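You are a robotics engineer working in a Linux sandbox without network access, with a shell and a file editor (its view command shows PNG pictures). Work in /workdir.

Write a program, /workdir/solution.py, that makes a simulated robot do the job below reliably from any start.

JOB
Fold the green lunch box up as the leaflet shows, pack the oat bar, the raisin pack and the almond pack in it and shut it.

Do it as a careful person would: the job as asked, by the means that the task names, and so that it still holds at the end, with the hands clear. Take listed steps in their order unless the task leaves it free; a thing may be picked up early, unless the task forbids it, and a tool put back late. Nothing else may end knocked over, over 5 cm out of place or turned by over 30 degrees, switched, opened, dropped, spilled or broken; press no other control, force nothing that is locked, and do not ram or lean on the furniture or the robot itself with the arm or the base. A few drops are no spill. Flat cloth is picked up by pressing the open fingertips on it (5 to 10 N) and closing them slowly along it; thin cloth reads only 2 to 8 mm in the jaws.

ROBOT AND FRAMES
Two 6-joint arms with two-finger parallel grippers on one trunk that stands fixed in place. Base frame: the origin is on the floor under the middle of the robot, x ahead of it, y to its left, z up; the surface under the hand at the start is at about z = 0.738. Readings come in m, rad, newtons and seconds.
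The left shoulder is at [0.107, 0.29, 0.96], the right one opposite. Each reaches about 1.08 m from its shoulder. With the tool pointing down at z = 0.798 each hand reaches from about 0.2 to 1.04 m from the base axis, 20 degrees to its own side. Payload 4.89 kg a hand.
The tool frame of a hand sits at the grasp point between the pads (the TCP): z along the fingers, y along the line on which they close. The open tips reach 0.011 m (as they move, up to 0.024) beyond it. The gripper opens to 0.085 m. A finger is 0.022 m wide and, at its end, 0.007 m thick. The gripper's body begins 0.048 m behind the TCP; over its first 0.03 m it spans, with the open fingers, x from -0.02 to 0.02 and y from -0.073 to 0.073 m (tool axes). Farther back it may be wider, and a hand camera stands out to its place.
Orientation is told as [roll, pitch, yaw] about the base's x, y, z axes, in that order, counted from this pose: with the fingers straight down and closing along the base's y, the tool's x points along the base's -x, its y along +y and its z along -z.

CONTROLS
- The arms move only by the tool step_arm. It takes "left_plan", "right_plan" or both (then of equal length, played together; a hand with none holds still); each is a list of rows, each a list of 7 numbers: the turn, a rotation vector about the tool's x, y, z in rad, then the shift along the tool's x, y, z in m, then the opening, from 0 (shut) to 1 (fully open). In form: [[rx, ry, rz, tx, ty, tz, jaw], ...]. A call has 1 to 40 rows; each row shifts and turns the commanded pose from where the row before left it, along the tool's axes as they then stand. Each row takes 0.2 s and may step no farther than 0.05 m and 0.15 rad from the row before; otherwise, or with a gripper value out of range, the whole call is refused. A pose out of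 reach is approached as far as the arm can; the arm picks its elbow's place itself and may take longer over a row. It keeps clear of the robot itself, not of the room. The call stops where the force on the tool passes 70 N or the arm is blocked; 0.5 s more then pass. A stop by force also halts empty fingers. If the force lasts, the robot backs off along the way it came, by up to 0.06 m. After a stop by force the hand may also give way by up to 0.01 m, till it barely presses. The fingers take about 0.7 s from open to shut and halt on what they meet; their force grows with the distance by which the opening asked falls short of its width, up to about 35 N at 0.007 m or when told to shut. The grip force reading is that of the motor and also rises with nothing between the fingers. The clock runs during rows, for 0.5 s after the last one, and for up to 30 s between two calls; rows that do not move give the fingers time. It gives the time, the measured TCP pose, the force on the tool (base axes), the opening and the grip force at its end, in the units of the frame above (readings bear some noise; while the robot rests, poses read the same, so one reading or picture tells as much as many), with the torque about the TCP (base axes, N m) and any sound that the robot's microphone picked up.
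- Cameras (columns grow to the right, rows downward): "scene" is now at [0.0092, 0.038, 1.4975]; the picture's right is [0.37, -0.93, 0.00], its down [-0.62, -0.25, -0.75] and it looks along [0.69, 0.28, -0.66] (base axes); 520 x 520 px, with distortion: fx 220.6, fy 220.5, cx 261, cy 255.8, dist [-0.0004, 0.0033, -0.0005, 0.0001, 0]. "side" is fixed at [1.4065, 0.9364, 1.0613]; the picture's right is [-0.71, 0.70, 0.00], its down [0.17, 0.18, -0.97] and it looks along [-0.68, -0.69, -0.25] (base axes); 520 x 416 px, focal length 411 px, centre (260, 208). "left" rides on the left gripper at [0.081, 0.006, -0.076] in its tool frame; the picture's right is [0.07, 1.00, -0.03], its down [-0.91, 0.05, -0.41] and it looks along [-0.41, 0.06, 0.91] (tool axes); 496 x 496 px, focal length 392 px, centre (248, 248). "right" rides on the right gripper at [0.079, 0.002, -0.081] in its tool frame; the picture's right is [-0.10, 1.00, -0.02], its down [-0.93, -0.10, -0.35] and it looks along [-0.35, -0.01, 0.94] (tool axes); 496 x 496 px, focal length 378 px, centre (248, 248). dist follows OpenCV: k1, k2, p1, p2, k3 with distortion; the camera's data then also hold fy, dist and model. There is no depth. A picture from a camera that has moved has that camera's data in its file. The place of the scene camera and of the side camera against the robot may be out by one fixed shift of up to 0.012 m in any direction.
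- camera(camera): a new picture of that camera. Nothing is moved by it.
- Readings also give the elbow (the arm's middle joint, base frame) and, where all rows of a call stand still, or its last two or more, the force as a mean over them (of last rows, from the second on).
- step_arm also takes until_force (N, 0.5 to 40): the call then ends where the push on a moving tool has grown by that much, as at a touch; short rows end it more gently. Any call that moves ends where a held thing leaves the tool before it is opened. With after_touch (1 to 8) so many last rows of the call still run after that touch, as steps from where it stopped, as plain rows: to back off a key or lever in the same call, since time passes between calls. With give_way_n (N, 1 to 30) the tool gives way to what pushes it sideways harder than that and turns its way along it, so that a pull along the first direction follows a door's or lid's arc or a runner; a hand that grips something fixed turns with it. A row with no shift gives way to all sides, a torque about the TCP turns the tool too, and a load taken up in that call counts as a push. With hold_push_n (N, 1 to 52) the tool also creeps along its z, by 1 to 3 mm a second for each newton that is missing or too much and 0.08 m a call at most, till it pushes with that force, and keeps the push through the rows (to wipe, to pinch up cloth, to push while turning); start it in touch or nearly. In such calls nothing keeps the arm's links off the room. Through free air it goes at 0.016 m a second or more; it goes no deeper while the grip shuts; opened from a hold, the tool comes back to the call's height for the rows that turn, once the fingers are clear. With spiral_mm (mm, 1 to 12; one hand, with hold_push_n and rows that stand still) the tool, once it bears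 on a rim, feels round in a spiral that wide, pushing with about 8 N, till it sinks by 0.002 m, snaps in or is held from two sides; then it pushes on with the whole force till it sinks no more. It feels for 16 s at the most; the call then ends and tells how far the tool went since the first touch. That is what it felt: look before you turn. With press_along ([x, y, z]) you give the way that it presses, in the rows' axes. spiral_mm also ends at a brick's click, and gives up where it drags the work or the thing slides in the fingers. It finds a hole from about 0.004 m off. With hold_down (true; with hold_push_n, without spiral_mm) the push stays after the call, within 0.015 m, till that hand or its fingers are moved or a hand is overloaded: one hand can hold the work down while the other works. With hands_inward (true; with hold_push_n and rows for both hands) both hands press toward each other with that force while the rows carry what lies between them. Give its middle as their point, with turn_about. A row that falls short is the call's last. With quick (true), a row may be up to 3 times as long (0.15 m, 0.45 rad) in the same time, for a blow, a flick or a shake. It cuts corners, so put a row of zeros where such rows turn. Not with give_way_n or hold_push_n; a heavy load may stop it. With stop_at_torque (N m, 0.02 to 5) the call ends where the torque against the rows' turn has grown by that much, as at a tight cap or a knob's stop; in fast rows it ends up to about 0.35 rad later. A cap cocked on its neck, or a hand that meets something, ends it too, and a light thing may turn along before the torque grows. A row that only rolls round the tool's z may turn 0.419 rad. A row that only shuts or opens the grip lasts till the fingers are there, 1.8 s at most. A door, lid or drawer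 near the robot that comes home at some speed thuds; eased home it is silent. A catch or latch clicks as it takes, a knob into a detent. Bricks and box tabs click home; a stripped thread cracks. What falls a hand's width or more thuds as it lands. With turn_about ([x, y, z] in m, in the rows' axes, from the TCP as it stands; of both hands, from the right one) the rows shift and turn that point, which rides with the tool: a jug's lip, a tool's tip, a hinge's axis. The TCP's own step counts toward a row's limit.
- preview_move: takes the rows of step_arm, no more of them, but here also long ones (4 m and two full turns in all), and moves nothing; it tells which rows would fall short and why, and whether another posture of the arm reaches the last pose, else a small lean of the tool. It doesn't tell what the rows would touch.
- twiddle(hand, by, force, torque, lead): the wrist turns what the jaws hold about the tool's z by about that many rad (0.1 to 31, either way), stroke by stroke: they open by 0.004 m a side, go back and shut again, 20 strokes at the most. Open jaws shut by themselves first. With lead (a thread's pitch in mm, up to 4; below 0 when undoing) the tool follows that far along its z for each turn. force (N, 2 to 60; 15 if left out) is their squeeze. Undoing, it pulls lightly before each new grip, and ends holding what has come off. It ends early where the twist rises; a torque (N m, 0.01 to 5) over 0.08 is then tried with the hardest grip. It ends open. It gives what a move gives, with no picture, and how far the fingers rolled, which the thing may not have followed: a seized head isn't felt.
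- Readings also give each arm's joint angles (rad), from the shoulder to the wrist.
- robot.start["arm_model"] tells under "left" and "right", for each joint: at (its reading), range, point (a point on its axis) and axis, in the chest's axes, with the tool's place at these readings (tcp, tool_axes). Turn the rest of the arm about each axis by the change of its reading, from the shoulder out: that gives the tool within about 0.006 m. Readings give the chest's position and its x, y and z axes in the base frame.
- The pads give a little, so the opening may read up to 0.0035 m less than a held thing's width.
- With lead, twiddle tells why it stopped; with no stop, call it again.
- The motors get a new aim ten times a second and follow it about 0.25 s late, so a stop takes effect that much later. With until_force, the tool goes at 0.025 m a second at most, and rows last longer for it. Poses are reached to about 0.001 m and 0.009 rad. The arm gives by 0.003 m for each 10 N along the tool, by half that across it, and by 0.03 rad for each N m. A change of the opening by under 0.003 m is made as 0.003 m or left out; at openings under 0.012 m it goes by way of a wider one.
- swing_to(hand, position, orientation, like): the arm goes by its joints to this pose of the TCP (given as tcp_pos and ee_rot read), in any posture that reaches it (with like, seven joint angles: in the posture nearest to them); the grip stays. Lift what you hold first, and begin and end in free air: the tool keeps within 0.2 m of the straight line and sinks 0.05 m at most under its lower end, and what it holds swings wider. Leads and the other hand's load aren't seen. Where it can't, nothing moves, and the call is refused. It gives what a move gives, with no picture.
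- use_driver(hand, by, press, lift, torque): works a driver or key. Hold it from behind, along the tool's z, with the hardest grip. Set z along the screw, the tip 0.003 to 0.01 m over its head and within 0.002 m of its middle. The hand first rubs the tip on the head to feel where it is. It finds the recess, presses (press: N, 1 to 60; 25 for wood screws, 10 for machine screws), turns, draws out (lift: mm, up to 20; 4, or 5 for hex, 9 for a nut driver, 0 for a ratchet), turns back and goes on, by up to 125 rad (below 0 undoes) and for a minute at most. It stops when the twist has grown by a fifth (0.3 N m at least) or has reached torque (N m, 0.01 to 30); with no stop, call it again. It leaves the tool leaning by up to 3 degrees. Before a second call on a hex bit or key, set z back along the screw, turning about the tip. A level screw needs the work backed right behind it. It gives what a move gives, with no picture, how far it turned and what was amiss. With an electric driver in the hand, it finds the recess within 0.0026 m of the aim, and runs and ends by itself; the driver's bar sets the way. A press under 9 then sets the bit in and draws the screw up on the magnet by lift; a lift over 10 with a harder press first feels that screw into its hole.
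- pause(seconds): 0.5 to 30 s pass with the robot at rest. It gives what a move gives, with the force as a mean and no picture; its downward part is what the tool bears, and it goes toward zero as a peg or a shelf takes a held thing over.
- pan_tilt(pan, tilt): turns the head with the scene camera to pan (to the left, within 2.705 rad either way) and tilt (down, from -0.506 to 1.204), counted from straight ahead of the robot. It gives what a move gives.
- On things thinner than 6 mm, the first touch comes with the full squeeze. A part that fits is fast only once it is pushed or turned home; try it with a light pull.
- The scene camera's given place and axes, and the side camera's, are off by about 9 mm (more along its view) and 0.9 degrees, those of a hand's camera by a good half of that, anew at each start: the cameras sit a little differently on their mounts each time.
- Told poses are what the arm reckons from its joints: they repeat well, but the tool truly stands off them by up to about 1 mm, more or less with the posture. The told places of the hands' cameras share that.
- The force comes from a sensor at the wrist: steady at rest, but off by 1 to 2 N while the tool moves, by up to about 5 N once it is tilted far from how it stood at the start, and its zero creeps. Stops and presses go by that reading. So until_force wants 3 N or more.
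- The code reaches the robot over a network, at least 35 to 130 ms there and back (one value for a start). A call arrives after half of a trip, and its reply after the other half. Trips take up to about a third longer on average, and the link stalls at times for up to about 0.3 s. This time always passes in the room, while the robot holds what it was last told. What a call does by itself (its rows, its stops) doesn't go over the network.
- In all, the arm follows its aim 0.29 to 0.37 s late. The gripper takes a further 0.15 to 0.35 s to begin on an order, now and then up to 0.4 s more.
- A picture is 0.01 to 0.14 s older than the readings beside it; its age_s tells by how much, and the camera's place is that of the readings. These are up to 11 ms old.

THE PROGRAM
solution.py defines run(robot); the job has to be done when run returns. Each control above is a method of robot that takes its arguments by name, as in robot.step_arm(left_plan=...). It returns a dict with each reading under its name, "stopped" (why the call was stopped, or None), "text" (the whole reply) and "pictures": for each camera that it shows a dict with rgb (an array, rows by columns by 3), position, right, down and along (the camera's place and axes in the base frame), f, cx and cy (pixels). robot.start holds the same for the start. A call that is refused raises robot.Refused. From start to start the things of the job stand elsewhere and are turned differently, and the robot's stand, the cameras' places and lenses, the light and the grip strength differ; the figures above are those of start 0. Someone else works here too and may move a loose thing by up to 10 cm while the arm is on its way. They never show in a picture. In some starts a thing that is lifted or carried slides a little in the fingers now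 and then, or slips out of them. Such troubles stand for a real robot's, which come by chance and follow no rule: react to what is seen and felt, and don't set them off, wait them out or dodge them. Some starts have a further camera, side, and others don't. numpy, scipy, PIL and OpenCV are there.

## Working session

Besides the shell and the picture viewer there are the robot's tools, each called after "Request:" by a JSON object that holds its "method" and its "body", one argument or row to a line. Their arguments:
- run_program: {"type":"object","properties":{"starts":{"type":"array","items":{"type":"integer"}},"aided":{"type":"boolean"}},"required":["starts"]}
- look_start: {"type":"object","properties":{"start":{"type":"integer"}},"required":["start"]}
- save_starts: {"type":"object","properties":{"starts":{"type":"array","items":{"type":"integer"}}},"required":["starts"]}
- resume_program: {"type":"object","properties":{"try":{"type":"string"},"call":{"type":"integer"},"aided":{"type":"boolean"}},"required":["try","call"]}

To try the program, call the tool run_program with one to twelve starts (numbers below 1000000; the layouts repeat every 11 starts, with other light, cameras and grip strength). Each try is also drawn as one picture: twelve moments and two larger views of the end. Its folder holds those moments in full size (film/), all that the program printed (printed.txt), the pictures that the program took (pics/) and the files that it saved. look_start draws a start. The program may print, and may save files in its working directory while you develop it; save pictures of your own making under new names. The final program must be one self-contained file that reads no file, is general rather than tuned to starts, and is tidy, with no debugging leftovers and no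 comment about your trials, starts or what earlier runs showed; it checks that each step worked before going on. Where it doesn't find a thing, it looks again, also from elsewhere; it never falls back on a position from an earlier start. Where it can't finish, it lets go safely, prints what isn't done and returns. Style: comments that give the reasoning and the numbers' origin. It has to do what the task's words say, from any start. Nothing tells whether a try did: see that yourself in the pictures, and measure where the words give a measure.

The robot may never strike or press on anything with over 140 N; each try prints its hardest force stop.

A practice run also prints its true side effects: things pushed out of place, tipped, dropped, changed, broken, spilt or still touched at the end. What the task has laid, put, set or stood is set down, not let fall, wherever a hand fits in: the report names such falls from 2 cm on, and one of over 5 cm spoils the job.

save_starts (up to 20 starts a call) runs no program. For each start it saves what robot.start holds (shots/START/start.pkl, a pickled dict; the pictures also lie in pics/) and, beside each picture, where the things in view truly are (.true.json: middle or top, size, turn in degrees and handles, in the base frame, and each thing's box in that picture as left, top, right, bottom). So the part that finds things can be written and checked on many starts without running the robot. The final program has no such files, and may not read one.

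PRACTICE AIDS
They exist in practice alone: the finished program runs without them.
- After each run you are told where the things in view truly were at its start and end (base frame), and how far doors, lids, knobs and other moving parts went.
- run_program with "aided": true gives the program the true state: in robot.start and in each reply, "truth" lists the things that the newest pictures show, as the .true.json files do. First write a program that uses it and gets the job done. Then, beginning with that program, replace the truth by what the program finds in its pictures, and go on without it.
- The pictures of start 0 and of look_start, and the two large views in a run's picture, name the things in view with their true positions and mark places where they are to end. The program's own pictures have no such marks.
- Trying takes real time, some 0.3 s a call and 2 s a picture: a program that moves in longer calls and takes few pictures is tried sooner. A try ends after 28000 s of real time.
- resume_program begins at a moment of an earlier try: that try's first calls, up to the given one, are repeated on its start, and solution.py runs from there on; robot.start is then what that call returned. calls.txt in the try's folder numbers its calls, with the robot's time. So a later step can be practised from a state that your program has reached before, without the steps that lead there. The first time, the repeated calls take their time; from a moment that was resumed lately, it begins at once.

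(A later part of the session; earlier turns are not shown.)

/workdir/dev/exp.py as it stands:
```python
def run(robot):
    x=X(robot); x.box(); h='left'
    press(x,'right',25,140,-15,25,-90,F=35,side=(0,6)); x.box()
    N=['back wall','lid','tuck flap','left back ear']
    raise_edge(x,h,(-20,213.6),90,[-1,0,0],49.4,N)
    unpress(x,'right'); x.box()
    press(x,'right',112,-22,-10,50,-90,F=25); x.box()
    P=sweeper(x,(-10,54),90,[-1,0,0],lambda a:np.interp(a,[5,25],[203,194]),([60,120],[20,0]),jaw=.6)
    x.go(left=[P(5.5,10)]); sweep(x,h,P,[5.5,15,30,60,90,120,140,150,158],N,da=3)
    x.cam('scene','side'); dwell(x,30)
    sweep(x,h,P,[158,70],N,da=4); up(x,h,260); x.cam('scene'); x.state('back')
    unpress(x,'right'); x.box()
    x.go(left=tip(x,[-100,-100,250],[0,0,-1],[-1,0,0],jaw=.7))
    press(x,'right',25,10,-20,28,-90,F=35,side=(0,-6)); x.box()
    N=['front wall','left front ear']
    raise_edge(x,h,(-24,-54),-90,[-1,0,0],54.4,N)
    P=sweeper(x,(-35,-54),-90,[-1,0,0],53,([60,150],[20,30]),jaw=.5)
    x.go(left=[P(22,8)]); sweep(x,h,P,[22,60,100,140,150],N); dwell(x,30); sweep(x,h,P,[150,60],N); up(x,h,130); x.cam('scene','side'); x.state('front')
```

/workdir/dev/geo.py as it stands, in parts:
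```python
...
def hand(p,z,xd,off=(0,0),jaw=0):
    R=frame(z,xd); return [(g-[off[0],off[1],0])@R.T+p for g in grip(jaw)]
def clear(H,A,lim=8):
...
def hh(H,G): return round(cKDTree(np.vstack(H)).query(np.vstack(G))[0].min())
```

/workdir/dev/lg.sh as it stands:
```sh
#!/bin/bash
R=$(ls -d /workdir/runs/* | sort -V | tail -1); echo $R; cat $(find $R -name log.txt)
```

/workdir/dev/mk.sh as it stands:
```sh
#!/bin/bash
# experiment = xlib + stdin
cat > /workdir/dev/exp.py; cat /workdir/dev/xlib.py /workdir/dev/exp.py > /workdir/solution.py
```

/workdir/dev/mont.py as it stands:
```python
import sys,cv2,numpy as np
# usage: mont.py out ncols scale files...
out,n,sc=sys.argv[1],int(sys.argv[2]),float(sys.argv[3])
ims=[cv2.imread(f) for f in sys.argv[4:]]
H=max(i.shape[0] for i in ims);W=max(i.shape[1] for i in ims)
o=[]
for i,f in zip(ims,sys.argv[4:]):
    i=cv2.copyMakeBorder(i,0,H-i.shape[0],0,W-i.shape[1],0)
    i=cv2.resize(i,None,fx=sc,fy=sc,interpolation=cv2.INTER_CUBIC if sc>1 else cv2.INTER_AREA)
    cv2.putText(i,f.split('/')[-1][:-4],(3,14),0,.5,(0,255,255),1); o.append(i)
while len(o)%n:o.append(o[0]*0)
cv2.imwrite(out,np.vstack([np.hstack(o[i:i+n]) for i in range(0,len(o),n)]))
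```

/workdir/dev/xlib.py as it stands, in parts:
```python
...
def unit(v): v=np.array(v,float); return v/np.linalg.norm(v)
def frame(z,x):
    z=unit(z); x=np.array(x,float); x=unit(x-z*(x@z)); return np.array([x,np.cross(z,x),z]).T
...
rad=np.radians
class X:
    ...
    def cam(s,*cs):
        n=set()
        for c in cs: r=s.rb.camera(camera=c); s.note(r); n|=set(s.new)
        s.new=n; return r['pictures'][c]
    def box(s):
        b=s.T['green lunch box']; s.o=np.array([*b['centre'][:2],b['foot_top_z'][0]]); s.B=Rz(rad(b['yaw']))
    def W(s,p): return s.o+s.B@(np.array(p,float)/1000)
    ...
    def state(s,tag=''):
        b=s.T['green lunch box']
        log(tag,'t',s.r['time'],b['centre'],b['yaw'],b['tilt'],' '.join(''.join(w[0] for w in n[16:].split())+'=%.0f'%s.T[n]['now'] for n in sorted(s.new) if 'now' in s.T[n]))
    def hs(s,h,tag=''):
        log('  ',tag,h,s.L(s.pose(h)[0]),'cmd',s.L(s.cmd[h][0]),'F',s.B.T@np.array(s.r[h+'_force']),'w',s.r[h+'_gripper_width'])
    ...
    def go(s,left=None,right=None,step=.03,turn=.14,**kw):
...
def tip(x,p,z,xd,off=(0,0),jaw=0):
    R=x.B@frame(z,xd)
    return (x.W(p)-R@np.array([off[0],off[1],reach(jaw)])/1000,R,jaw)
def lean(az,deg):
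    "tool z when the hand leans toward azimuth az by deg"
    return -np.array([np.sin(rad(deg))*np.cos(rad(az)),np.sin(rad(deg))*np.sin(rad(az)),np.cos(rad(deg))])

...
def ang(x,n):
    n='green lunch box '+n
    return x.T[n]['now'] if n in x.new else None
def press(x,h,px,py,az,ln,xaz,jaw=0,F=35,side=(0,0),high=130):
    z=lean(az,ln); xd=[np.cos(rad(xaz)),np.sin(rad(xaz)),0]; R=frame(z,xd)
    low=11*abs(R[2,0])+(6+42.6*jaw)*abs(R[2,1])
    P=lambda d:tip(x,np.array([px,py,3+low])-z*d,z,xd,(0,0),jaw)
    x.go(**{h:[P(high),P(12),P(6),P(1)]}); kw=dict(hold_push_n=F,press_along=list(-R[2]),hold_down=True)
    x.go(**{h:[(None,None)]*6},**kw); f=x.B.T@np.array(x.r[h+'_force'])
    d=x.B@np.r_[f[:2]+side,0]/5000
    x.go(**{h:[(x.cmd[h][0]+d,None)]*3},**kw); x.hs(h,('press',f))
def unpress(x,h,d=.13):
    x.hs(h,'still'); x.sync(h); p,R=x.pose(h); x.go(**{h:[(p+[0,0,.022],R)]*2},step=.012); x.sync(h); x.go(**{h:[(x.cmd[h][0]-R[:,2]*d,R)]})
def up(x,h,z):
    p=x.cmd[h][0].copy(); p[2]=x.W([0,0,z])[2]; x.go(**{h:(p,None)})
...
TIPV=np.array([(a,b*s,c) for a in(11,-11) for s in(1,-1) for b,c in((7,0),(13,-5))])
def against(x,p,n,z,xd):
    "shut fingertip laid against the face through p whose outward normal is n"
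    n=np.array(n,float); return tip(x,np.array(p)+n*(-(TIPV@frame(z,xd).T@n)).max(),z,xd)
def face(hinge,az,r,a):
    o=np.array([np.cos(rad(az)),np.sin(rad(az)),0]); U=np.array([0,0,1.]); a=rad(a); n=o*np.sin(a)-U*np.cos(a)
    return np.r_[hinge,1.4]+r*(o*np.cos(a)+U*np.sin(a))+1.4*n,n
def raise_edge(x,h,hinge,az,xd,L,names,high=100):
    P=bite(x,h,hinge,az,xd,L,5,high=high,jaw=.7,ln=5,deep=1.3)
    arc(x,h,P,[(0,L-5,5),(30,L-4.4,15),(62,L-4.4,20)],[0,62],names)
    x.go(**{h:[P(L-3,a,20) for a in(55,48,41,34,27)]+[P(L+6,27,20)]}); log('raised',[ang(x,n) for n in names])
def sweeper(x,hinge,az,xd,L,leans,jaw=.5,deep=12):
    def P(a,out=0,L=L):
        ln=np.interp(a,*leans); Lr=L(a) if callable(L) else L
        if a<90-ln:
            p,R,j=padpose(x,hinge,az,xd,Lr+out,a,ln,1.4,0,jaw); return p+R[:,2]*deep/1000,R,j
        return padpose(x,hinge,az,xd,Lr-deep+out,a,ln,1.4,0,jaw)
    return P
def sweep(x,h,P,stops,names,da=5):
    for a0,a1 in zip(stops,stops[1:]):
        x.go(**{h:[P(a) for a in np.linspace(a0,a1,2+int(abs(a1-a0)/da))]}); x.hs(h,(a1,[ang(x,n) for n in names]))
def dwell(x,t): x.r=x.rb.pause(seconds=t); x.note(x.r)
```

Request:
{"method": "resume_program", "body": {
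  "try": "015_start0",
  "call": 40,
  "aided": true
}}

```text
start 0: the program ran to its end; ended at 217 s after 49 calls; force stops 0; side effects: lunch box is still touched; picture: runs/023_start0/film.png
truly, at the start (base frame, m): green lunch box middle [0.788, 0.311, 0.739], turned -148.0 degrees; oat bar middle [1.1, 0.37, 0.746], turned -80.0 degrees; green lunch box inside top [0.79, 0.307, 0.741], turned -148.0 degrees; raisin pack middle [0.569, 0.049, 0.745], turned 63.0 degrees; almond pack middle [0.989, 0.563, 0.745], turned -96.0 degrees; green lunch box right front ear middle [0.652, 0.32, 0.739], turned to 0.0 degrees (shut 90.0, open 0.0); green lunch box right inner wall middle [0.636, 0.216, 0.739], turned to -0.0 degrees (shut 90.0, open 0.0); green lunch box right wall top middle [0.662, 0.232, 0.739], turned to -0.0 degrees (shut 90.0, open 0.0); green lunch box front wall middle [0.745, 0.38, 0.739], turned to -0.0 degrees (shut 90.0, open 0.0); green lunch box right outer wall middle [0.688, 0.248, 0.739], turned to 0.0 degrees (shut 90.0, open 0.0); green lunch box right back ear middle [0.737, 0.184, 0.739], turned to -0.0 degrees (shut 90.0, open 0.0); green lunch box right lid wing middle [0.79, 0.12, 0.739], turned to 0.0 degrees (shut 90.0, open 0.0); green lunch box left front ear middle [0.84, 0.438, 0.739], turned to 0.0 degrees (shut 90.0, open 0.0)
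truly, at the end (base frame, m): green lunch box middle [0.558, 0.0, 0.739], turned -94.0 degrees; oat bar middle [1.1, 0.37, 0.746], turned -80.0 degrees; green lunch box inside top [0.562, -0.001, 0.741], turned -94.0 degrees; raisin pack middle [0.501, -0.3, 0.745], turned 63.0 degrees; almond pack middle [0.989, 0.563, 0.745], turned -96.0 degrees; green lunch box front wall middle [0.5, 0.004, 0.766], turned to 82.7 degrees (shut 90.0, open 0.0); green lunch box right outer wall middle [0.55, -0.119, 0.739], turned to 0.0 degrees (shut 90.0, open 0.0); green lunch box back wall middle [0.639, -0.006, 0.739], turned to -0.0 degrees (shut 90.0, open 0.0); green lunch box right front ear middle [0.492, -0.107, 0.765], turned to -1.1 degrees (shut 90.0, open 0.0); green lunch box right back ear middle [0.63, -0.117, 0.739], turned to 0.1 degrees (shut 90.0, open 0.0); green lunch box right wall top middle [0.547, -0.149, 0.739], turned to 0.3 degrees (shut 90.0, open 0.0); green lunch box left front ear middle [0.508, 0.114, 0.765], turned to -1.1 degrees (shut 90.0, open 0.0); green lunch box right inner wall middle [0.545, -0.18, 0.739], turned to 0.0 degrees (shut 90.0, open 0.0); green lunch box left outer wall middle [0.566, 0.118, 0.739], turned to 0.0 degrees (shut 90.0, open 0.0); green lunch box lid middle [0.719, -0.011, 0.739], turned to 0.0 degrees (shut 90.0, open 0.0); green lunch box left back ear middle [0.645, 0.105, 0.739], turned to 0.1 degrees (shut 90.0, open 0.0)
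truly, parts that move: green lunch box right front ear turns from 90 (shut) to 0 (open) degrees: 0 at the start, -8.6 to 0.1 on the way, -1.1 at the end; green lunch box right inner wall turns from 90 (shut) to 0 (open) degrees: -0 at the start, -0 to -0 on the way, 0 at the end; green lunch box right wall top turns from 90 (shut) to 0 (open) degrees: -0 at the start, -0 to 0.3 on the way, 0.3 at the end; green lunch box front wall turns from 90 (shut) to 0 (open) degrees: -0 at the start, -0 to 138.8 on the way, 82.7 at the end; green lunch box right outer wall turns from 90 (shut) to 0 (open) degrees: 0 at the start, 0 to 0 on the way, 0 at the end; green lunch box right back ear turns from 90 (shut) to 0 (open) degrees: -0 at the start, -0 to 0.1 on the way, 0.1 at the end; green lunch box right lid wing turns from 90 (shut) to 0 (open) degrees: 0 at the start, 0 to 0.3 on the way, 0.3 at the end; green lunch box left front ear turns from 90 (shut) to 0 (open) degrees: 0 at the start, -8.6 to 0.1 on the way, -1.1 at the end
```

```bash
cd /workdir && dev/lg.sh
```

```text
/workdir/runs/023_start0
   ('press', array([ 3.5, -8.9, 34.7])) right [ 35.8 137.1  25. ] cmd [ 36.  136.7  29.3] F [ 3.3 -9.  34.9] w 0.0
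table dz -0.5
   deep left [-20.1 233.   20.5] cmd [-20.  230.   19.8] F [ 2.1 13.1 -0.5] w 0.0612
   (62, [-0.0, 0.0, 57.6, 0.1]) left [-19.9 216.2  69.5] cmd [-20.  214.5  67.1] F [0.2 6.7 3.9] w 0.0604
   >> 78.3 ['left hand out of reach, approached as far as the arm can: row 6 (row 6: joint 3 at its end (1 is at the shoulder); short by 0.008 m and 0.0 rad)']
raised [-0.0, 0.0, 24.3, 0.1]
   still right [ 35.7 137.2  25. ] cmd [ 36.  136.7  29.3] F [ 3.2 -9.1 34.8] w 0.0
   ('press', array([-2. , -3.8, 26.2])) right [131.4 -25.8  22.4] cmd [130.6 -26.1  24.7] F [-2.  -3.4 26.2] w 0.0
   >> 89.4 ['left hand out of reach, approached as far as the arm can: row 1 (row 1: joint 3 at its end (1 is at the shoulder); short by 0.015 m and 0.0 rad)']
   (15, [-0.0, 0.0, 25.7, None]) left [ -9.3 222.3  66.3] cmd [-10.  225.1  68.5] F [ 0.9 -0.4  0.3] w 0.0512
   (30, [-0.0, 0.0, 25.7, None]) left [ -9.3 199.7 112.4] cmd [-10.  201.7 114.2] F [ 0.8 -0.2 -0.5] w 0.0512
   (60, [-0.0, 0.0, 25.7, None]) left [ -9.2 129.9 184.4] cmd [-10.  131.2 185.8] F [ 0.6  0.2 -0.2] w 0.0512
   (90, [-0.0, 0.0, None, 0.1]) left [ -9.7  32.3 208.7] cmd [-10.   33.8 208.4] F [0.4 0.1 0.1] w 0.0512
   (120, [-0.0, 0.0, None, None]) left [ -9.8 -62.9 181.4] cmd [-10.  -61.3 180.6] F [0.5 0.7 0.4] w 0.0512
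   (140, [-0.0, None, None, None]) left [  -9.3 -112.   141.8] cmd [ -10.  -110.1  140.3] F [0.2 0.7 0.3] w 0.0512
   (150, [-0.0, None, None, None]) left [  -9.7 -131.   115.3] cmd [ -10.  -128.5  114.5] F [0.2 0.8 0.4] w 0.0512
   (158, [-0.0, None, None, None]) left [  -9.3 -142.    93. ] cmd [ -10.  -139.8   91.7] F [0.3 0.6 0.6] w 0.0512
   (70, [-0.0, 0.0, None, 0.1]) left [ -9.2  97.9 198.5] cmd [-10.   99.7 199. ] F [ 1.1 -0.5  0.5] w 0.0512
back t 145.2 [0.557, 0.0, 0.739] -94.0 0 bw=-0 fw=0 lfe=0 low=0 l=0 rbe=0 rfe=0 riw=0 rlw=0 row=-0 rwt=0
   still right [132.2 -26.8  22.5] cmd [130.6 -26.1  24.7] F [ 0.7 -4.3 25.9] w 0.0
   ('press', array([ 5.6, -5.2, 36.1])) right [36.9  6.  24.9] cmd [37.2  3.7 29.4] F [-1.3  1.2 34.1] w 0.0
table dz -0.5
   deep left [-24.1 -79.   20.3] cmd [-24.  -75.4  19.8] F [  0.5 -11.5   5.5] w 0.0612
   (62, [55.9, 0.1]) left [-24.5 -60.7  73.1] cmd [-24.  -57.2  71.5] F [-1.5 -9.6  8.1] w 0.0612
raised [25.3, 0.1]
   (60, [58.7, 0.1]) left [-35.3 -66.1  62.5] cmd [-35.  -65.2  63.5] F [-0.8 -2.1 -2.4] w 0.0428
   (100, [96.9, 0.1]) left [-35.3 -38.7  71.3] cmd [-35.  -38.1  71.1] F [-2.4 -3.1  0.8] w 0.0428
   (140, [135.3, -1.3]) left [-35.2 -16.   60.9] cmd [-35.  -15.6  58.6] F [-3.  -2.2  5.5] w 0.0428
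   (150, [138.5, -7.5]) left [-35.1 -15.   58.2] cmd [-35.  -11.9  53. ] F [ -4.4 -10.   13.4] w 0.0436
   (60, [82.7, -1.1]) left [-34.6 -65.1  63.4] cmd [-35.  -65.2  63.5] F [-1.   1.4  0.2] w 0.0424
front t 217.2 [0.558, 0.0, 0.739] -94.0 0 bw=-0 fw=83 lbe=0 lfe=-1 low=0 l=0 rbe=0 rfe=-1 riw=0 row=0 rwt=0
```

```bash
cd /workdir && sed -i 's/^def raise_edge(x,h,hinge,az,xd,L,names,high=100):/def raise_edge(x,h,hinge,az,xd,L,names,high=100,end=20):/; s/\[P(L-3,a,20) for a in(55,48,41,34,27)\]+\[P(L+6,27,20)\]/[P(L-3,a,np.interp(a,[27,55],[end,20])) for a in(55,48,41,34,27)]+[P(L+6,27,end)]/' dev/xlib.py && sed -i 's/49.4,N)/49.4,N,end=10)/; s/(-10,54),90/(-20,54),90/; s/(\[60,120\],\[20,0\]),jaw=.6/([20,45,60,120],[10,20,20,0]),jaw=.8/' dev/exp.py && cp dev/exp.py /tmp/e.py && dev/mk.sh < /tmp/e.py
```

```text
(no output)
```

Request:
{"method": "resume_program", "body": {
  "try": "015_start0",
  "call": 40,
  "aided": true
}}

```text
start 0: the program ran to its end; ended at 217 s after 49 calls; force stops 0; side effects: lunch box is still touched; picture: runs/024_start0/film.png
truly, at the start (base frame, m): green lunch box middle [0.788, 0.311, 0.739], turned -148.0 degrees; oat bar middle [1.1, 0.37, 0.746], turned -80.0 degrees; green lunch box inside top [0.79, 0.307, 0.741], turned -148.0 degrees; raisin pack middle [0.569, 0.049, 0.745], turned 63.0 degrees; almond pack middle [0.989, 0.563, 0.745], turned -96.0 degrees; green lunch box right front ear middle [0.652, 0.32, 0.739], turned to 0.0 degrees (shut 90.0, open 0.0); green lunch box right inner wall middle [0.636, 0.216, 0.739], turned to -0.0 degrees (shut 90.0, open 0.0); green lunch box right wall top middle [0.662, 0.232, 0.739], turned to -0.0 degrees (shut 90.0, open 0.0); green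 lunch box front wall middle [0.745, 0.38, 0.739], turned to -0.0 degrees (shut 90.0, open 0.0); green lunch box right outer wall middle [0.688, 0.248, 0.739], turned to 0.0 degrees (shut 90.0, open 0.0); green lunch box right back ear middle [0.737, 0.184, 0.739], turned to -0.0 degrees (shut 90.0, open 0.0); green lunch box right lid wing middle [0.79, 0.12, 0.739], turned to 0.0 degrees (shut 90.0, open 0.0); green lunch box left front ear middle [0.84, 0.438, 0.739], turned to 0.0 degrees (shut 90.0, open 0.0)
truly, at the end (base frame, m): green lunch box middle [0.56, 0.002, 0.739], turned -94.0 degrees; oat bar middle [1.1, 0.37, 0.746], turned -80.0 degrees; green lunch box inside top [0.564, 0.002, 0.741], turned -94.0 degrees; raisin pack middle [0.501, -0.3, 0.745], turned 63.0 degrees; almond pack middle [0.989, 0.563, 0.745], turned -96.0 degrees; green lunch box back wall middle [0.621, -0.002, 0.766], turned to 75.1 degrees (shut 90.0, open 0.0); green lunch box front wall middle [0.503, 0.006, 0.766], turned to 83.4 degrees (shut 90.0, open 0.0); green lunch box right outer wall middle [0.553, -0.116, 0.739], turned to 0.0 degrees (shut 90.0, open 0.0); green lunch box right back ear middle [0.614, -0.113, 0.764], turned to -1.3 degrees (shut 90.0, open 0.0); green lunch box right front ear middle [0.496, -0.105, 0.765], turned to -1.1 degrees (shut 90.0, open 0.0); green lunch box lid middle [0.632, -0.002, 0.845], turned to 10.8 degrees (shut 90.0, open 0.0); green lunch box right wall top middle [0.551, -0.147, 0.739], turned to 0.4 degrees (shut 90.0, open 0.0); green lunch box right lid wing middle [0.626, -0.102, 0.845], turned to 0.3 degrees (shut 90.0, open 0.0); green lunch box left front ear middle [0.51, 0.116, 0.765], turned to -1.1 degrees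 (shut 90.0, open 0.0); green lunch box right inner wall middle [0.549, -0.177, 0.739], turned to 0.0 degrees (shut 90.0, open 0.0); green lunch box tuck flap middle [0.627, -0.002, 0.919], turned to 26.2 degrees (shut 90.0, open 0.0)
truly, parts that move: green lunch box right front ear turns from 90 (shut) to 0 (open) degrees: 0 at the start, -10.9 to 0.2 on the way, -1.1 at the end; green lunch box right inner wall turns from 90 (shut) to 0 (open) degrees: -0 at the start, -0 to -0 on the way, 0 at the end; green lunch box right wall top turns from 90 (shut) to 0 (open) degrees: -0 at the start, -0 to 0.4 on the way, 0.4 at the end; green lunch box front wall turns from 90 (shut) to 0 (open) degrees: -0 at the start, -0 to 140 on the way, 83.4 at the end; green lunch box right outer wall turns from 90 (shut) to 0 (open) degrees: 0 at the start, 0 to 0.1 on the way, 0 at the end; green lunch box right back ear turns from 90 (shut) to 0 (open) degrees: -0 at the start, -2.2 to 0.1 on the way, -1.3 at the end; green lunch box right lid wing turns from 90 (shut) to 0 (open) degrees: 0 at the start, 0 to 0.3 on the way, 0.3 at the end; green lunch box left front ear turns from 90 (shut) to 0 (open) degrees: 0 at the start, -10.9 to 0.1 on the way, -1.1 at the end
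```

```bash
cd /workdir && dev/lg.sh
```

```text
/workdir/runs/024_start0
   ('press', array([ 3.5, -8.9, 34.7])) right [ 35.8 137.1  25. ] cmd [ 36.  136.7  29.3] F [ 3.3 -9.  34.9] w 0.0
table dz -0.5
   deep left [-20.1 233.   20.5] cmd [-20.  230.   19.8] F [ 2.1 13.1 -0.5] w 0.0612
   (62, [-0.0, 0.0, 57.6, 0.1]) left [-19.9 216.2  69.5] cmd [-20.  214.5  67.1] F [0.2 6.7 3.9] w 0.0604
raised [-0.0, 0.0, 25.8, 0.1]
   still right [ 35.7 137.2  25. ] cmd [ 36.  136.7  29.3] F [ 2.8 -8.4 34.1] w 0.0
   ('press', array([-1.3, -3.6, 26. ])) right [130.9 -25.9  22.4] cmd [130.7 -26.1  24.7] F [-1.3 -3.1 26. ] w 0.0
   (15, [2.7, 4.8, 39.9, None]) left [-20.8 213.4  61.8] cmd [-20.  213.4  62.2] F [0.1 3.4 0. ] w 0.0688
   (30, [11.2, 12.0, 45.7, None]) left [-20.6 190.4 109.6] cmd [-20.  190.8 110.2] F [ 0.6  2.1 -0.6] w 0.0688
   (60, [36.5, 21.4, 40.6, None]) left [-21.1 122.1 185.1] cmd [-20.  121.9 185. ] F [0.3 1.8 0.1] w 0.0688
   (90, [64.7, 25.3, 37.2, None]) left [-21.4  25.2 206.2] cmd [-20.   24.8 206. ] F [0.1 1.3 1.1] w 0.0684
   (120, [95.7, 24.5, 35.8, None]) left [-22.  -70.  177.5] cmd [-20.  -69.9 176.6] F [0.5 1.  1.9] w 0.0684
   (140, [116.6, 23.7, 35.1, None]) left [ -21.9 -119.2  137.5] cmd [ -20.  -118.6  136.4] F [0.7 0.3 1.4] w 0.0684
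   (150, [128.1, 22.8, 33.5, None]) left [ -21.7 -137.6  111.1] cmd [ -20.  -137.   110.5] F [-0.5  0.6  1.6] w 0.0684
   (158, [None, 24.1, 32.6, None]) left [ -22.1 -148.5   88.3] cmd [ -20.  -148.3   87.8] F [0.4 0.7 1.7] w 0.0684
   (70, [75.1, 10.8, 26.2, None]) left [-20.8  89.9 196.8] cmd [-20.   90.4 197.7] F [ 1.  -0.7  0.6] w 0.0684
back t 145.2 [0.559, 0.002, 0.739] -93.0 0 bw=75 fw=0 llw=0 l=11 rbe=-1 rfe=0 riw=0 rlw=0 row=-0 rwt=0 tf=26
   still right [131.  -25.6  22.4] cmd [130.7 -26.1  24.7] F [-1.3 -2.5 25.3] w 0.0
   ('press', array([ 2.1, -5.6, 35.9])) right [36.7  6.1 25.2] cmd [36.5  3.6 29.4] F [ 1.6  0.1 34.6] w 0.0
table dz -0.4
   deep left [-23.6 -79.1  20.5] cmd [-24.  -75.4  19.9] F [  0.3 -12.3   5.2] w 0.0616
   (62, [55.3, 0.1]) left [-24.3 -60.4  73.5] cmd [-24.  -57.2  71.6] F [-1.8 -9.   7.9] w 0.0612
raised [24.8, 0.1]
   (60, [58.7, 0.1]) left [-34.7 -65.3  62.5] cmd [-35.  -65.2  63.5] F [-0.8 -2.8 -1.9] w 0.0428
   (100, [96.3, 0.1]) left [-34.5 -38.5  71.4] cmd [-35.  -38.1  71.1] F [-1.8 -3.1  0.6] w 0.0428
   (140, [135.1, -1.0]) left [-34.3 -15.3  61.1] cmd [-35.  -15.6  58.6] F [-1.7 -2.6  5.1] w 0.0428
   (150, [139.5, -9.4]) left [-34.6 -14.1  57.5] cmd [-35.  -11.9  53. ] F [-2.5 -8.8 12.2] w 0.0436
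   (60, [83.4, -1.1]) left [-34.1 -64.9  63.4] cmd [-35.  -65.2  63.5] F [-1.1  1.   0.7] w 0.0424
front t 216.7 [0.56, 0.002, 0.739] -94.0 0 bw=75 fw=83 lfe=-1 l=11 rbe=-1 rfe=-1 riw=0 rlw=0 row=0 rwt=0 tf=26
```

```bash
cd /workdir && cp dev/exp.py dev/exp_walls.py && cat >> dev/xlib.py <<'EOF'
def earkey(sx,sy,e,w=80,r=36,v=9):
    w_,e_=rad(w),rad(e); u=np.array([0,sy*np.cos(w_),np.sin(w_)]); m=np.array([0,-sy*np.sin(w_),np.cos(w_)]); q=np.array([sx,0,0.])
    n=q*np.sin(e_)-m*np.cos(e_); p=np.array([sx*87.6,sy*54,1.4])+v*u+r*(q*np.cos(e_)+m*np.sin(e_))+1.4*n
    K=np.array([(-25,1.15,.35),(0,1.15,.25),(45,1.1,-.15),(90,.7,-.4),(130,.35,-.5),(180,0,-.45)] if sy>0 else [(-25,.3,-.35),(0,.3,-.35),(90,.3,-.1),(180,.1,.05)])
    z=-unit([sx*np.interp(e,K[:,0],K[:,1]),np.interp(e,K[:,0],K[:,2]),1])
    return p,n,z,[0,-1,0]
EOF
cat > /tmp/g.py <<'EOF'
import sys; sys.path.insert(0,'/workdir/dev')
from geo import *
Hd=hand([25,10,8],lean(-20,28),[0,-1,0])
for sy,nm in((1,'lbe'),(-1,'lfe')):
  for w in(75,90):
    for e in(-25,0,25,45,70,90,110,130,150,172):
        p,n,z,xd=earkey(-1,sy,e); p=p+n*(-(TIPV@frame(z,xd).T@n)).max(); H=hand(p,z,xd)
        A={'bw':w,'fw':w,'l':11,'tf':26,nm:max(e,0)}
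        if sy<0:A['lbe']=95
        print(nm,w,e,p,clear(H,A,5),hh(H,Hd))
EOF
python3 /tmp/g.py
```

```text
lbe 75 -25 [-113.8   84.     5.2]  138
lbe 75 0 [-123.6   69.1    7.9] tip:lbe=-1 tip:low=2 body:lbe=1 142
lbe 75 25 [-126.7   54.2   10.5] tip:lbe=-1 tip:low=1 body:lbe=5 140
lbe 75 45 [-123.7   41.    12.8] tip:lbe=-1 tip:low=3 135
lbe 75 70 [-112.7   26.8   15.3] tip:lbe=-0 121
lbe 75 90 [-98.9  20.1  16.5] tip:lbe=0 96
lbe 75 110 [-85.1  18.7  16.8] tip:lbe=1 69
lbe 75 130 [-73.6  20.8  16.4] tip:lbe=1 43
lbe 75 150 [-62.4  27.7  15.2] tip:lbe=1 22
lbe 75 172 [-53.5  39.7  13.1] tip:lbe=1 5
lbe 90 -25 [-113.8   84.     5.2]  138
lbe 90 0 [-123.6   69.1    7.9] tip:lbe=3 tip:low=2 142
lbe 90 25 [-126.7   54.2   10.5] tip:lbe=3 tip:low=1 140
lbe 90 45 [-123.7   41.    12.8] tip:lbe=3 tip:low=3 135
lbe 90 70 [-112.7   26.8   15.3] tip:lbe=1 121
lbe 90 90 [-98.9  20.1  16.5] tip:lbe=0 96
lbe 90 110 [-85.1  18.7  16.8] tip:lbe=-1 69
lbe 90 130 [-73.6  20.8  16.4] tip:lbe=-1 43
lbe 90 150 [-62.4  27.7  15.2] tip:lbe=-1 22
lbe 90 172 [-53.5  39.7  13.1] tip:bw=3 tip:lbe=-1 body:tf=2 5
lfe 75 -25 [-113.4  -85.     5.1]  115
lfe 75 0 [-123.6  -68.     8.1] tip:lfe=-1 body:lfe=-1 113
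lfe 75 25 [-126.9  -54.7   10.4] tip:lfe=-1 body:lfe=-1 106
lfe 75 45 [-124.9  -42.2   12.6] tip:lfe=-1 body:lfe=-0 98
lfe 75 70 [-114.3  -27.4   15.2] tip:lfe=-0 body:lfe=3 84
lfe 75 90 [-100.3  -20.1   16.5] tip:lfe=0 body:lfe=1 69
lfe 75 110 [-90.  -17.   17.1] tip:lfe=1 body:lfe=3 55
lfe 75 130 [-77.2 -17.9  16.9] tip:lfe=1 body:lfe=4 38
lfe 75 150 [-64.3 -24.4  15.8] tip:lfe=1 21
lfe 75 172 [-53.7 -38.1  13.3] tip:lfe=1 8
lfe 90 -25 [-113.4  -85.     5.1]  115
lfe 90 0 [-123.6  -68.     8.1] tip:lfe=2 113
lfe 90 25 [-126.9  -54.7   10.4] tip:lfe=3 106
lfe 90 45 [-124.9  -42.2   12.6] tip:lfe=2 98
lfe 90 70 [-114.3  -27.4   15.2] tip:lfe=1 84
lfe 90 90 [-100.3  -20.1   16.5] tip:lfe=0 body:lfe=2 69
lfe 90 110 [-90.  -17.   17.1] tip:lfe=-1 body:lfe=-1 55
lfe 90 130 [-77.2 -17.9  16.9] tip:lfe=-1 body:lfe=-0 38
lfe 90 150 [-64.3 -24.4  15.8] tip:lfe=-1 body:tf=-1 body:lfe=-0 21
lfe 90 172 [-53.7 -38.1  13.3] tip:fw=4 tip:lfe=-1 body:fw=-1 body:tf=-1 body:lfe=-1 8
```

```bash
cd /workdir && python3 - <<'EOF'
s=open('/workdir/dev/xlib.py').read()
s=s.replace("r=36,v=9","r=37,v=15").replace("[(-25,1.15,.35),(0,1.15,.25),(45,1.1,-.15),(90,.7,-.4),(130,.35,-.5),(180,0,-.45)]","[(-25,1.15,.45),(0,1.15,.4),(45,1.1,-.1),(90,.7,-.4),(130,.4,-.5),(180,.3,-.5)]").replace("[(-25,.3,-.35),(0,.3,-.35),(90,.3,-.1),(180,.1,.05)]","[(-25,.3,-.6),(0,.3,-.6),(45,.45,-.45),(90,.5,-.2),(180,.35,0)]")
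s+='''
def fold_ear(x,h,sx,sy,A=185,wait=0):
    N=[('left','right')[sx>0]+(' front ear',' back ear')[sy>0],('front wall','back wall')[sy>0]]
    P=lambda e:against(x,*earkey(sx,sy,e))
    p,R,j=P(-22); x.go(**{h:[(p-R[:,2]*.10+[0,0,.03],R,0),(p-R[:,2]*.06,R,0),P(-22)]})
    sweep(x,h,P,[-22,90,A],N,da=7)
    if wait: dwell(x,wait)
    sweep(x,h,P,[A,75],N,da=7); p,R,j=P(75); x.go(**{h:[(p-R[:,2]*.10,R,0)]})
'''
open('/workdir/dev/xlib.py','w').write(s)
EOF
sed -i 's/hand(\[25,10,8\],lean(-20,28)/hand([32,0,8],lean(-20,30)/' /tmp/g.py; python3 /tmp/g.py | grep -E "body|172"
dev/mk.sh <<'EOF'
def run(robot):
    x=X(robot); x.cam('scene'); x.box(); h='left'
    unpress(x,'right',.02); press(x,'right',32,0,-20,30,-90,F=30,high=30); x.box()
    x.go(left=(x.W([-170,-40,120]),None,0))
    fold_ear(x,h,-1,1); fold_ear(x,h,-1,-1); x.cam('scene'); x.state()
    unpress(x,'right'); x.go(right=(x.W([170,-40,120]),None,0))
    press(x,'left',-28,0,-160,28,-90,F=30); x.box(); h='right'
    fold_ear(x,h,1,1,wait=10); fold_ear(x,h,1,-1,wait=10); x.cam('scene','side'); x.state()
EOF
```

```text
lbe 75 172 [-52.4  41.1  18.9] tip:lbe=2 31
lbe 90 172 [-52.4  41.1  18.9] tip:bw=2 tip:lbe=-1 31
lfe 75 0 [-124.6  -68.5   14.1] tip:lfe=-1 body:lfe=4 124
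lfe 75 172 [-52.7 -39.2  19.2] tip:lfe=2 body:lfe=4 39
lfe 90 110 [-88.6 -17.5  23.1] tip:lfe=-1 body:lfe=5 83
lfe 90 130 [-75.8 -18.8  22.8] tip:lfe=-1 body:lfe=1 68
lfe 90 150 [-63.  -25.6  21.6] tip:lfe=-1 body:fw=5 body:lfe=1 53
lfe 90 172 [-52.7 -39.2  19.2] tip:fw=2 tip:lfe=-1 body:fw=-1 body:lfe=-1 39
```

Request:
{"method": "resume_program", "body": {
  "try": "024_start0",
  "call": 87,
  "aided": true
}}

```text
start 0: the program ran to its end; ended at 326 s after 38 calls; force stops 0; side effects: lunch box is still touched; picture: runs/025_start0/film.png
truly, at the start (base frame, m): green lunch box middle [0.788, 0.311, 0.739], turned -148.0 degrees; oat bar middle [1.1, 0.37, 0.746], turned -80.0 degrees; green lunch box inside top [0.79, 0.307, 0.741], turned -148.0 degrees; raisin pack middle [0.569, 0.049, 0.745], turned 63.0 degrees; almond pack middle [0.989, 0.563, 0.745], turned -96.0 degrees; green lunch box right front ear middle [0.652, 0.32, 0.739], turned to 0.0 degrees (shut 90.0, open 0.0); green lunch box right inner wall middle [0.636, 0.216, 0.739], turned to -0.0 degrees (shut 90.0, open 0.0); green lunch box right wall top middle [0.662, 0.232, 0.739], turned to -0.0 degrees (shut 90.0, open 0.0); green lunch box front wall middle [0.745, 0.38, 0.739], turned to -0.0 degrees (shut 90.0, open 0.0); green lunch box right outer wall middle [0.688, 0.248, 0.739], turned to 0.0 degrees (shut 90.0, open 0.0); green lunch box right back ear middle [0.737, 0.184, 0.739], turned to -0.0 degrees (shut 90.0, open 0.0); green lunch box right lid wing middle [0.79, 0.12, 0.739], turned to 0.0 degrees (shut 90.0, open 0.0); green lunch box left front ear middle [0.84, 0.438, 0.739], turned to 0.0 degrees (shut 90.0, open 0.0)
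truly, at the end (base frame, m): green lunch box middle [0.55, 0.002, 0.739], turned -90.0 degrees; oat bar middle [1.1, 0.37, 0.746], turned -80.0 degrees; green lunch box inside top [0.554, 0.003, 0.741], turned -90.0 degrees; raisin pack middle [0.501, -0.3, 0.745], turned 63.0 degrees; almond pack middle [0.989, 0.563, 0.745], turned -96.0 degrees; green lunch box left back ear middle [0.595, 0.09, 0.773], turned to 89.8 degrees (shut 90.0, open 0.0); green lunch box left front ear middle [0.507, 0.089, 0.772], turned to 91.4 degrees (shut 90.0, open 0.0); green lunch box back wall middle [0.617, 0.003, 0.764], turned to 62.0 degrees (shut 90.0, open 0.0); green lunch box front wall middle [0.486, 0.002, 0.764], turned to 67.3 degrees (shut 90.0, open 0.0); green lunch box left outer wall middle [0.549, 0.121, 0.739], turned to 0.0 degrees (shut 90.0, open 0.0); green lunch box left wall top middle [0.549, 0.152, 0.739], turned to -0.0 degrees (shut 90.0, open 0.0); green lunch box lid middle [0.646, 0.003, 0.838], turned to 10.4 degrees (shut 90.0, open 0.0); green lunch box right front ear middle [0.508, -0.08, 0.772], turned to 103.2 degrees (shut 90.0, open 0.0); green lunch box right back ear middle [0.597, -0.079, 0.773], turned to 103.2 degrees (shut 90.0, open 0.0); green lunch box left lid wing middle [0.645, 0.103, 0.838], turned to 0.1 degrees (shut 90.0, open 0.0); green lunch box right wall top middle [0.552, -0.147, 0.739], turned to 0.4 degrees (shut 90.0, open 0.0)
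truly, parts that move: green lunch box right front ear turns from 90 (shut) to 0 (open) degrees: 0 at the start, -10.9 to 172 on the way, 103.2 at the end; green lunch box right inner wall turns from 90 (shut) to 0 (open) degrees: -0 at the start, -0 to -0 on the way, 0 at the end; green lunch box right wall top turns from 90 (shut) to 0 (open) degrees: -0 at the start, -0 to 0.4 on the way, 0.4 at the end; green lunch box front wall turns from 90 (shut) to 0 (open) degrees: -0 at the start, -0 to 140 on the way, 67.3 at the end; green lunch box right outer wall turns from 90 (shut) to 0 (open) degrees: 0 at the start, 0 to 0.1 on the way, 0 at the end; green lunch box right back ear turns from 90 (shut) to 0 (open) degrees: -0 at the start, -2.2 to 172 on the way, 103.2 at the end; green lunch box right lid wing turns from 90 (shut) to 0 (open) degrees: 0 at the start, 0 to 0.3 on the way, 0.2 at the end; green lunch box left front ear turns from 90 (shut) to 0 (open) degrees: 0 at the start, -10.9 to 172 on the way, 91.4 at the end
```

```bash
cd /workdir && dev/lg.sh
```

```text
/workdir/runs/025_start0
   still right [36.3  6.6 25. ] cmd [36.3  6.6 25. ] F [ 1.6  1.8 34.4] w 0.0
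   ('press', array([ 1.6, -5.6, 28.8])) right [44.3 -3.7 24.7] cmd [44.1 -5.4 29.3] F [-0.3 -3.5 28.5] w 0.0
   (90, [85.5, 82.3]) left [-112.2   12.2   41.6] cmd [-112.    12.7   41.4] F [-1.1  1.6  2.2] w 0.0
   (185, [172.0, 63.5]) left [-56.5  37.6  38.8] cmd [-56.   38.2  38.4] F [-1.4  0.   1.6] w 0.0
   (75, [90.6, 63.5]) left [-125.1   18.7   40.6] cmd [-124.8   19.3   39.9] F [0.7 0.1 2.2] w 0.0
   (90, [83.5, 85.8]) left [-110.4  -25.1   44.5] cmd [-109.9  -24.4   43.8] F [-1.   1.   1.7] w 0.0
   (185, [172.0, 58.6]) left [-58.6 -46.3  41.5] cmd [-57.5 -46.7  40.7] F [-1.2  3.1  2. ] w 0.0
   (75, [91.7, 67.2]) left [-119.9  -31.6   43.2] cmd [-119.4  -30.6   42.9] F [0.5 0.4 1.1] w 0.0
 t 260.3 [0.559, 0.002, 0.739] -94.0 0 bw=64 fw=67 lbe=91 lfe=92 l=11 rbe=-1 rfe=-1 riw=0 rlw=0 row=0 rwt=0
   still right [44.  -1.5 24.7] cmd [44.  -3.4 29.3] F [ 1.  -3.2 31.1] w 0.0
   ('press', array([ 1.5, -6.1, 30.6])) left [-39.8  -5.   25.2] cmd [-38.8  -5.3  29.4] F [ 0.4 -3.4 30.4] w 0.0
   (90, [86.0, 66.8]) right [112.2  11.9  42.3] cmd [112.   12.7  41.4] F [ 0.4 -1.4  0. ] w 0.0
   (185, [172.0, 61.8]) right [56.6 37.7 39.4] cmd [56.  38.2 38.4] F [ 0.3 -3.1  1.5] w 0.0
   (75, [103.2, 62.0]) right [125.7  18.2  40.9] cmd [124.8  19.3  39.9] F [-0.6 -0.5 -0.1] w 0.0
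   (90, [83.4, 83.9]) right [110.9 -25.1  45.2] cmd [109.9 -24.4  43.8] F [ 0.5 -0.6 -0.6] w 0.0
   (185, [172.0, 59.0]) right [ 58.1 -46.8  42. ] cmd [ 57.5 -46.7  40.7] F [1.2 2.6 1.6] w 0.0
   (75, [103.2, 67.3]) right [120.  -31.6  44.1] cmd [119.4 -30.6  42.9] F [-0.7 -0.3  0.4] w 0.0
 t 325.6 [0.55, 0.002, 0.739] -90.0 0 bw=62 fw=67 lbe=90 lfe=91 llw=0 low=0 lwt=-0 l=10 rbe=103 rfe=103 rwt=0
```

```bash
cd /workdir && cp dev/exp.py dev/exp_ears.py && cat >> dev/xlib.py <<'EOF'
def nudge(x,h,sx):
    P=lambda a:against(x,*face((sx*62,-54),-90,42,a),-unit([sx*.35,-.6,1]),[0,-1,0])
    p,R,j=P(45); x.go(**{h:[(p+x.B@[sx*.06,-.02,.09],R,0),(p+x.B@[0,-.02,.05],R,0),P(45)]}); sweep(x,h,P,[45,95,55],['front wall']); up(x,h,130)
    P=lambda a:against(x,*face((sx*105,54),90,115,a),-unit([sx*1.,.5,1]),[0,-1,0])
    p,R,j=P(50); x.go(**{h:[(x.W([sx*190,0,130]),R,0),(p+x.B@[sx*.07,0,.02],R,0),P(50)]}); sweep(x,h,P,[50,100,65],['back wall','lid']); x.go(**{h:[(p+x.B@[sx*.07,0,.04],R,0),(x.W([sx*190,0,130]),R,0)]})
def side_up(x,h,sx):
    s=('left','right')[sx>0]; N=[s+n for n in(' outer wall',' wall top',' inner wall',' front ear',' back ear')]+['front wall','back wall']; az=90-90*sx
    raise_edge(x,h,(sx*149.3,0),az,[0,-1,0],57.2,N)
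    P=sweeper(x,(sx*90.7,0),az,[0,-1,0],lambda a:np.interp(a,[10,40],[112,105]),([60,120],[20,20]),jaw=.6)
    x.go(**{h:[P(10,10)]}); sweep(x,h,P,[10,60,115,50],N); x.go(**{h:[P(50,15)]}); up(x,h,150)
def roll(x,h,sx):
    s=('left','right')[sx>0]; N=[s+n for n in(' outer wall',' wall top',' inner wall',' front ear',' back ear')]+['front wall','back wall']
    P=lambda xi,xo,z:tip(x,[sx*(xi+xo)/2,0,z],lean(-90,15),[0,-1,0],jaw=(xo-xi)/85)
    x.go(**{h:[P(185,233,125),P(185,233,75)]}); K=[(185,233,75),(150,198,82),(110,158,90),(66,114,86),(52,100,72),(48,96,58),(46,94,48),(48,93,38),(56,92.5,28),(64,92.2,22),(74,92.2,18),(80,92.2,18),(85,90,18)]
    for a,b in zip(K,K[1:]):
        n=2+int(np.abs(np.subtract(a,b)).max()/(8 if a[0]>70 and a[2]>60 else 3))
        x.go(**{h:[P(*k) for k in np.linspace(a,b,n)]}); x.hs(h,(b,[ang(x,n) for n in N]))
    x.go(**{h:[P(72,102,18)]*4}); up(x,h,130); x.state('rolled')
EOF
dev/mk.sh <<'EOF'
def run(robot):
    x=X(robot); x.cam('scene'); x.box(); h='right'
    up(x,h,130); side_up(x,h,1); x.cam('scene'); nudge(x,h,1); roll(x,h,1); x.cam('scene','side','right')
EOF
```

```text
(no output)
```

Request:
{"method": "resume_program", "body": {
  "try": "025_start0",
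  "call": 123,
  "aided": true
}}

```text
start 0: the program ran to its end; ended at 404 s after 41 calls; force stops 0; side effects: lunch box is still touched; lunch box left back ear is still touched; picture: runs/026_start0/film.png
truly, at the start (base frame, m): green lunch box middle [0.788, 0.311, 0.739], turned -148.0 degrees; oat bar middle [1.1, 0.37, 0.746], turned -80.0 degrees; green lunch box inside top [0.79, 0.307, 0.741], turned -148.0 degrees; raisin pack middle [0.569, 0.049, 0.745], turned 63.0 degrees; almond pack middle [0.989, 0.563, 0.745], turned -96.0 degrees; green lunch box right front ear middle [0.652, 0.32, 0.739], turned to 0.0 degrees (shut 90.0, open 0.0); green lunch box right inner wall middle [0.636, 0.216, 0.739], turned to -0.0 degrees (shut 90.0, open 0.0); green lunch box right wall top middle [0.662, 0.232, 0.739], turned to -0.0 degrees (shut 90.0, open 0.0); green lunch box front wall middle [0.745, 0.38, 0.739], turned to -0.0 degrees (shut 90.0, open 0.0); green lunch box right outer wall middle [0.688, 0.248, 0.739], turned to 0.0 degrees (shut 90.0, open 0.0); green lunch box right back ear middle [0.737, 0.184, 0.739], turned to -0.0 degrees (shut 90.0, open 0.0); green lunch box right lid wing middle [0.79, 0.12, 0.739], turned to 0.0 degrees (shut 90.0, open 0.0); green lunch box left front ear middle [0.84, 0.438, 0.739], turned to 0.0 degrees (shut 90.0, open 0.0)
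truly, at the end (base frame, m): green lunch box middle [0.551, 0.001, 0.739], turned -90.0 degrees; oat bar middle [1.1, 0.37, 0.746], turned -80.0 degrees; green lunch box inside top [0.555, 0.001, 0.741], turned -90.0 degrees; raisin pack middle [0.501, -0.3, 0.745], turned 63.0 degrees; almond pack middle [0.989, 0.563, 0.745], turned -96.0 degrees; green lunch box left back ear middle [0.593, 0.09, 0.772], turned to 86.4 degrees (shut 90.0, open 0.0); green lunch box right inner wall middle [0.552, -0.103, 0.808], turned to 63.0 degrees (shut 90.0, open 0.0); green lunch box left front ear middle [0.513, 0.088, 0.77], turned to 91.4 degrees (shut 90.0, open 0.0); green lunch box back wall middle [0.615, 0.001, 0.765], turned to 68.2 degrees (shut 90.0, open 0.0); green lunch box front wall middle [0.491, 0.001, 0.766], turned to 76.2 degrees (shut 90.0, open 0.0); green lunch box left outer wall middle [0.551, 0.119, 0.739], turned to 0.1 degrees (shut 90.0, open 0.0); green lunch box right lid wing middle [0.626, -0.098, 0.844], turned to 10.1 degrees (shut 90.0, open 0.0); green lunch box right wall top middle [0.552, -0.123, 0.787], turned to 22.1 degrees (shut 90.0, open 0.0); green lunch box right front ear middle [0.514, -0.087, 0.77], turned to 90.3 degrees (shut 90.0, open 0.0); green lunch box right back ear middle [0.593, -0.088, 0.772], turned to 86.9 degrees (shut 90.0, open 0.0); green lunch box right outer wall middle [0.552, -0.106, 0.762], turned to 54.2 degrees (shut 90.0, open 0.0)
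truly, parts that move: green lunch box right front ear turns from 90 (shut) to 0 (open) degrees: 0 at the start, -1.1 to 172 on the way, 90.3 at the end; green lunch box right inner wall turns from 90 (shut) to 0 (open) degrees: -0 at the start, -0 to 121.7 on the way, 63 at the end; green lunch box right wall top turns from 90 (shut) to 0 (open) degrees: -0 at the start, -0 to 52 on the way, 22.1 at the end; green lunch box front wall turns from 90 (shut) to 0 (open) degrees: -0 at the start, -0 to 85.8 on the way, 76.2 at the end; green lunch box right outer wall turns from 90 (shut) to 0 (open) degrees: 0 at the start, 0 to 95.2 on the way, 54.2 at the end; green lunch box right back ear turns from 90 (shut) to 0 (open) degrees: -0 at the start, -1.3 to 172 on the way, 86.9 at the end; green lunch box right lid wing turns from 90 (shut) to 0 (open) degrees: 0 at the start, 0 to 27.2 on the way, 10.1 at the end; green lunch box left front ear turns from 90 (shut) to 0 (open) degrees: 0 at the start, -1.1 to 172 on the way, 91.4 at the end
```

```bash
cd /workdir && dev/lg.sh
```

```text
/workdir/runs/026_start0
table dz -0.1
   deep right [175.7   0.9  21.1] cmd [173.5  -0.   20.2] F [ 8.2 -0.7  4. ] w 0.0608
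   (62, [-0.0, 21.0, 40.6, 103.2, 103.2, 67.3, 62.0]) right [155.1   0.3  75.3] cmd [153.8  -0.   74.4] F [ 4.6 -1.2  3.6] w 0.0604
raised [0.8, 7.3, 17.0, 103.2, 103.2, 67.3, 62.0]
   (60, [36.9, 17.4, 33.2, 103.2, 103.2, 67.3, 62.0]) right [124.1   0.2 108.5] cmd [123.4  -0.  108.7] F [ 2.6 -1.   0.3] w 0.0508
   (115, [95.2, 16.1, 30.9, 103.2, 103.2, 67.3, 62.0]) right [ 36.    0.7 114.8] cmd [ 35.8  -0.  114.6] F [ 1.2 -0.5  1.6] w 0.0508
   (50, [46.3, 7.5, 17.2, 103.2, 103.2, 67.3, 62.0]) right [138.7   0.1  98.1] cmd [138.3  -0.   98. ] F [-0.2 -0.2  1. ] w 0.0508
   (95, [85.6]) right [ 70.4 -74.6  62.7] cmd [ 68.9 -72.9  64. ] F [ 0.8 -9.1  0.5] w 0.0
   (55, [83.7]) right [  69.2 -101.7   46.9] cmd [  68.9 -102.2   47. ] F [-0.5 -1.4  0.7] w 0.0
   (100, [69.0, 40.3]) right [121.7  55.9 132.2] cmd [121.1  53.9 132.8] F [-0.1  3.8 -1.6] w 0.0
   (65, [68.7, 17.6]) right [122.2 126.4 114.3] cmd [121.1 124.9 115.1] F [-1.  -0.1 -1.3] w 0.0
   ((150, 198, 82), [55.1, 7.4, 17.2, None, None, 81.0, 68.5]) right [174.2  -4.7 101.6] cmd [174.   -5.5 102.6] F [ 0.7 -1.1  1. ] w 0.0488
   ((110, 158, 90), [77.0, 8.3, 18.2, 103.1, 103.1, 81.0, 68.5]) right [134.2  -4.6 109.7] cmd [134.   -5.5 110.6] F [ 0.1 -0.7 -0.2] w 0.0484
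   ((66, 114, 86), [93.6, 17.2, 30.3, 115.6, 103.1, 80.7, 68.5]) right [ 90.3  -5.3 106. ] cmd [ 90.   -5.5 106.6] F [ 1.9 -0.9  1.3] w 0.0488
   ((52, 100, 72), [94.8, 30.4, 39.4, 130.6, 103.7, 80.6, 68.5]) right [76.4 -4.7 92.7] cmd [76.  -5.5 92.6] F [ 1.7 -1.1  3.6] w 0.0492
   ((48, 96, 58), [94.8, 51.2, 39.8, 130.6, 108.2, 80.6, 68.5]) right [72.  -4.6 79.4] cmd [72.  -5.5 78.6] F [ 1.2 -1.4  3.6] w 0.0496
   ((46, 94, 48), [94.9, 52.0, 51.5, 131.1, 108.9, 80.6, 68.4]) right [69.7 -4.1 70.5] cmd [70.  -5.5 68.6] F [-0.6 -0.1  6. ] w 0.0504
   ((48, 93, 38), [94.9, 32.7, 77.6, 124.7, 104.2, 79.1, 68.4]) right [67.3 -3.3 66.6] cmd [70.5 -5.7 59.1] F [-6.3  0.  16.9] w 0.0484
   ((56, 92.5, 28), [94.2, 7.0, 109.4, 111.3, 103.1, 77.1, 68.4]) right [69.6 -3.6 66.1] cmd [74.2 -6.  50.2] F [-6.8 -5.4 34.8] w 0.0448
   ((64, 92.2, 22), [90.0, 11.8, 121.7, 90.9, 89.6, 76.2, 67.7]) right [74.7 -3.1 59.8] cmd [78.1 -6.2 45. ] F [-5.9 -2.9 32.4] w 0.0428
   ((74, 92.2, 18), [89.4, 26.5, 112.6, 90.6, 89.2, 76.2, 67.9]) right [75.6 -3.6 57.9] cmd [83.1 -6.3 41.5] F [-18.3  -2.6  34.9] w 0.0416
   ((80, 92.2, 18), [89.3, 29.7, 110.8, 90.4, 89.1, 76.2, 68.0]) right [76.1 -3.6 57.4] cmd [86.1 -6.3 41.6] F [-24.8  -1.7  34.7] w 0.0408
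   ((85, 90, 18), [89.3, 30.9, 110.1, 90.3, 89.1, 76.2, 68.2]) right [77.4 -3.6 57.4] cmd [87.5 -6.3 41.5] F [-25.8  -2.6  32.5] w 0.0404
   >> 402.7 ['stopped in row 3 (right hand): the held thing left the tool; the commanded pose is now the measured one']
rolled t 403.6 [0.551, 0.001, 0.739] -90.0 0 bw=68 fw=76 lbe=86 lfe=91 low=0 rbe=87 rfe=90 riw=63 rlw=10 row=54 rwt=22
```

```bash
cd /workdir && ls runs/026_start0/film runs/026_start0/pics; python3 dev/mont.py /tmp/m.png 2 1 runs/026_start0/film/09* runs/026_start0/pics/*right.png
```

```text
runs/026_start0/film:
00_215s.png
01_230s.png
02_243s.png
03_274s.png
04_293s.png
05_309s.png
06_326s.png
07_344s.png
08_353s.png
09_393s.png
10_404s.png
11_404s.png

runs/026_start0/pics:
157_scene.json
157_scene.png
171_scene.json
171_scene.png
198_scene.json
198_scene.png
199_side.json
199_side.png
200_right.json
200_right.png
```

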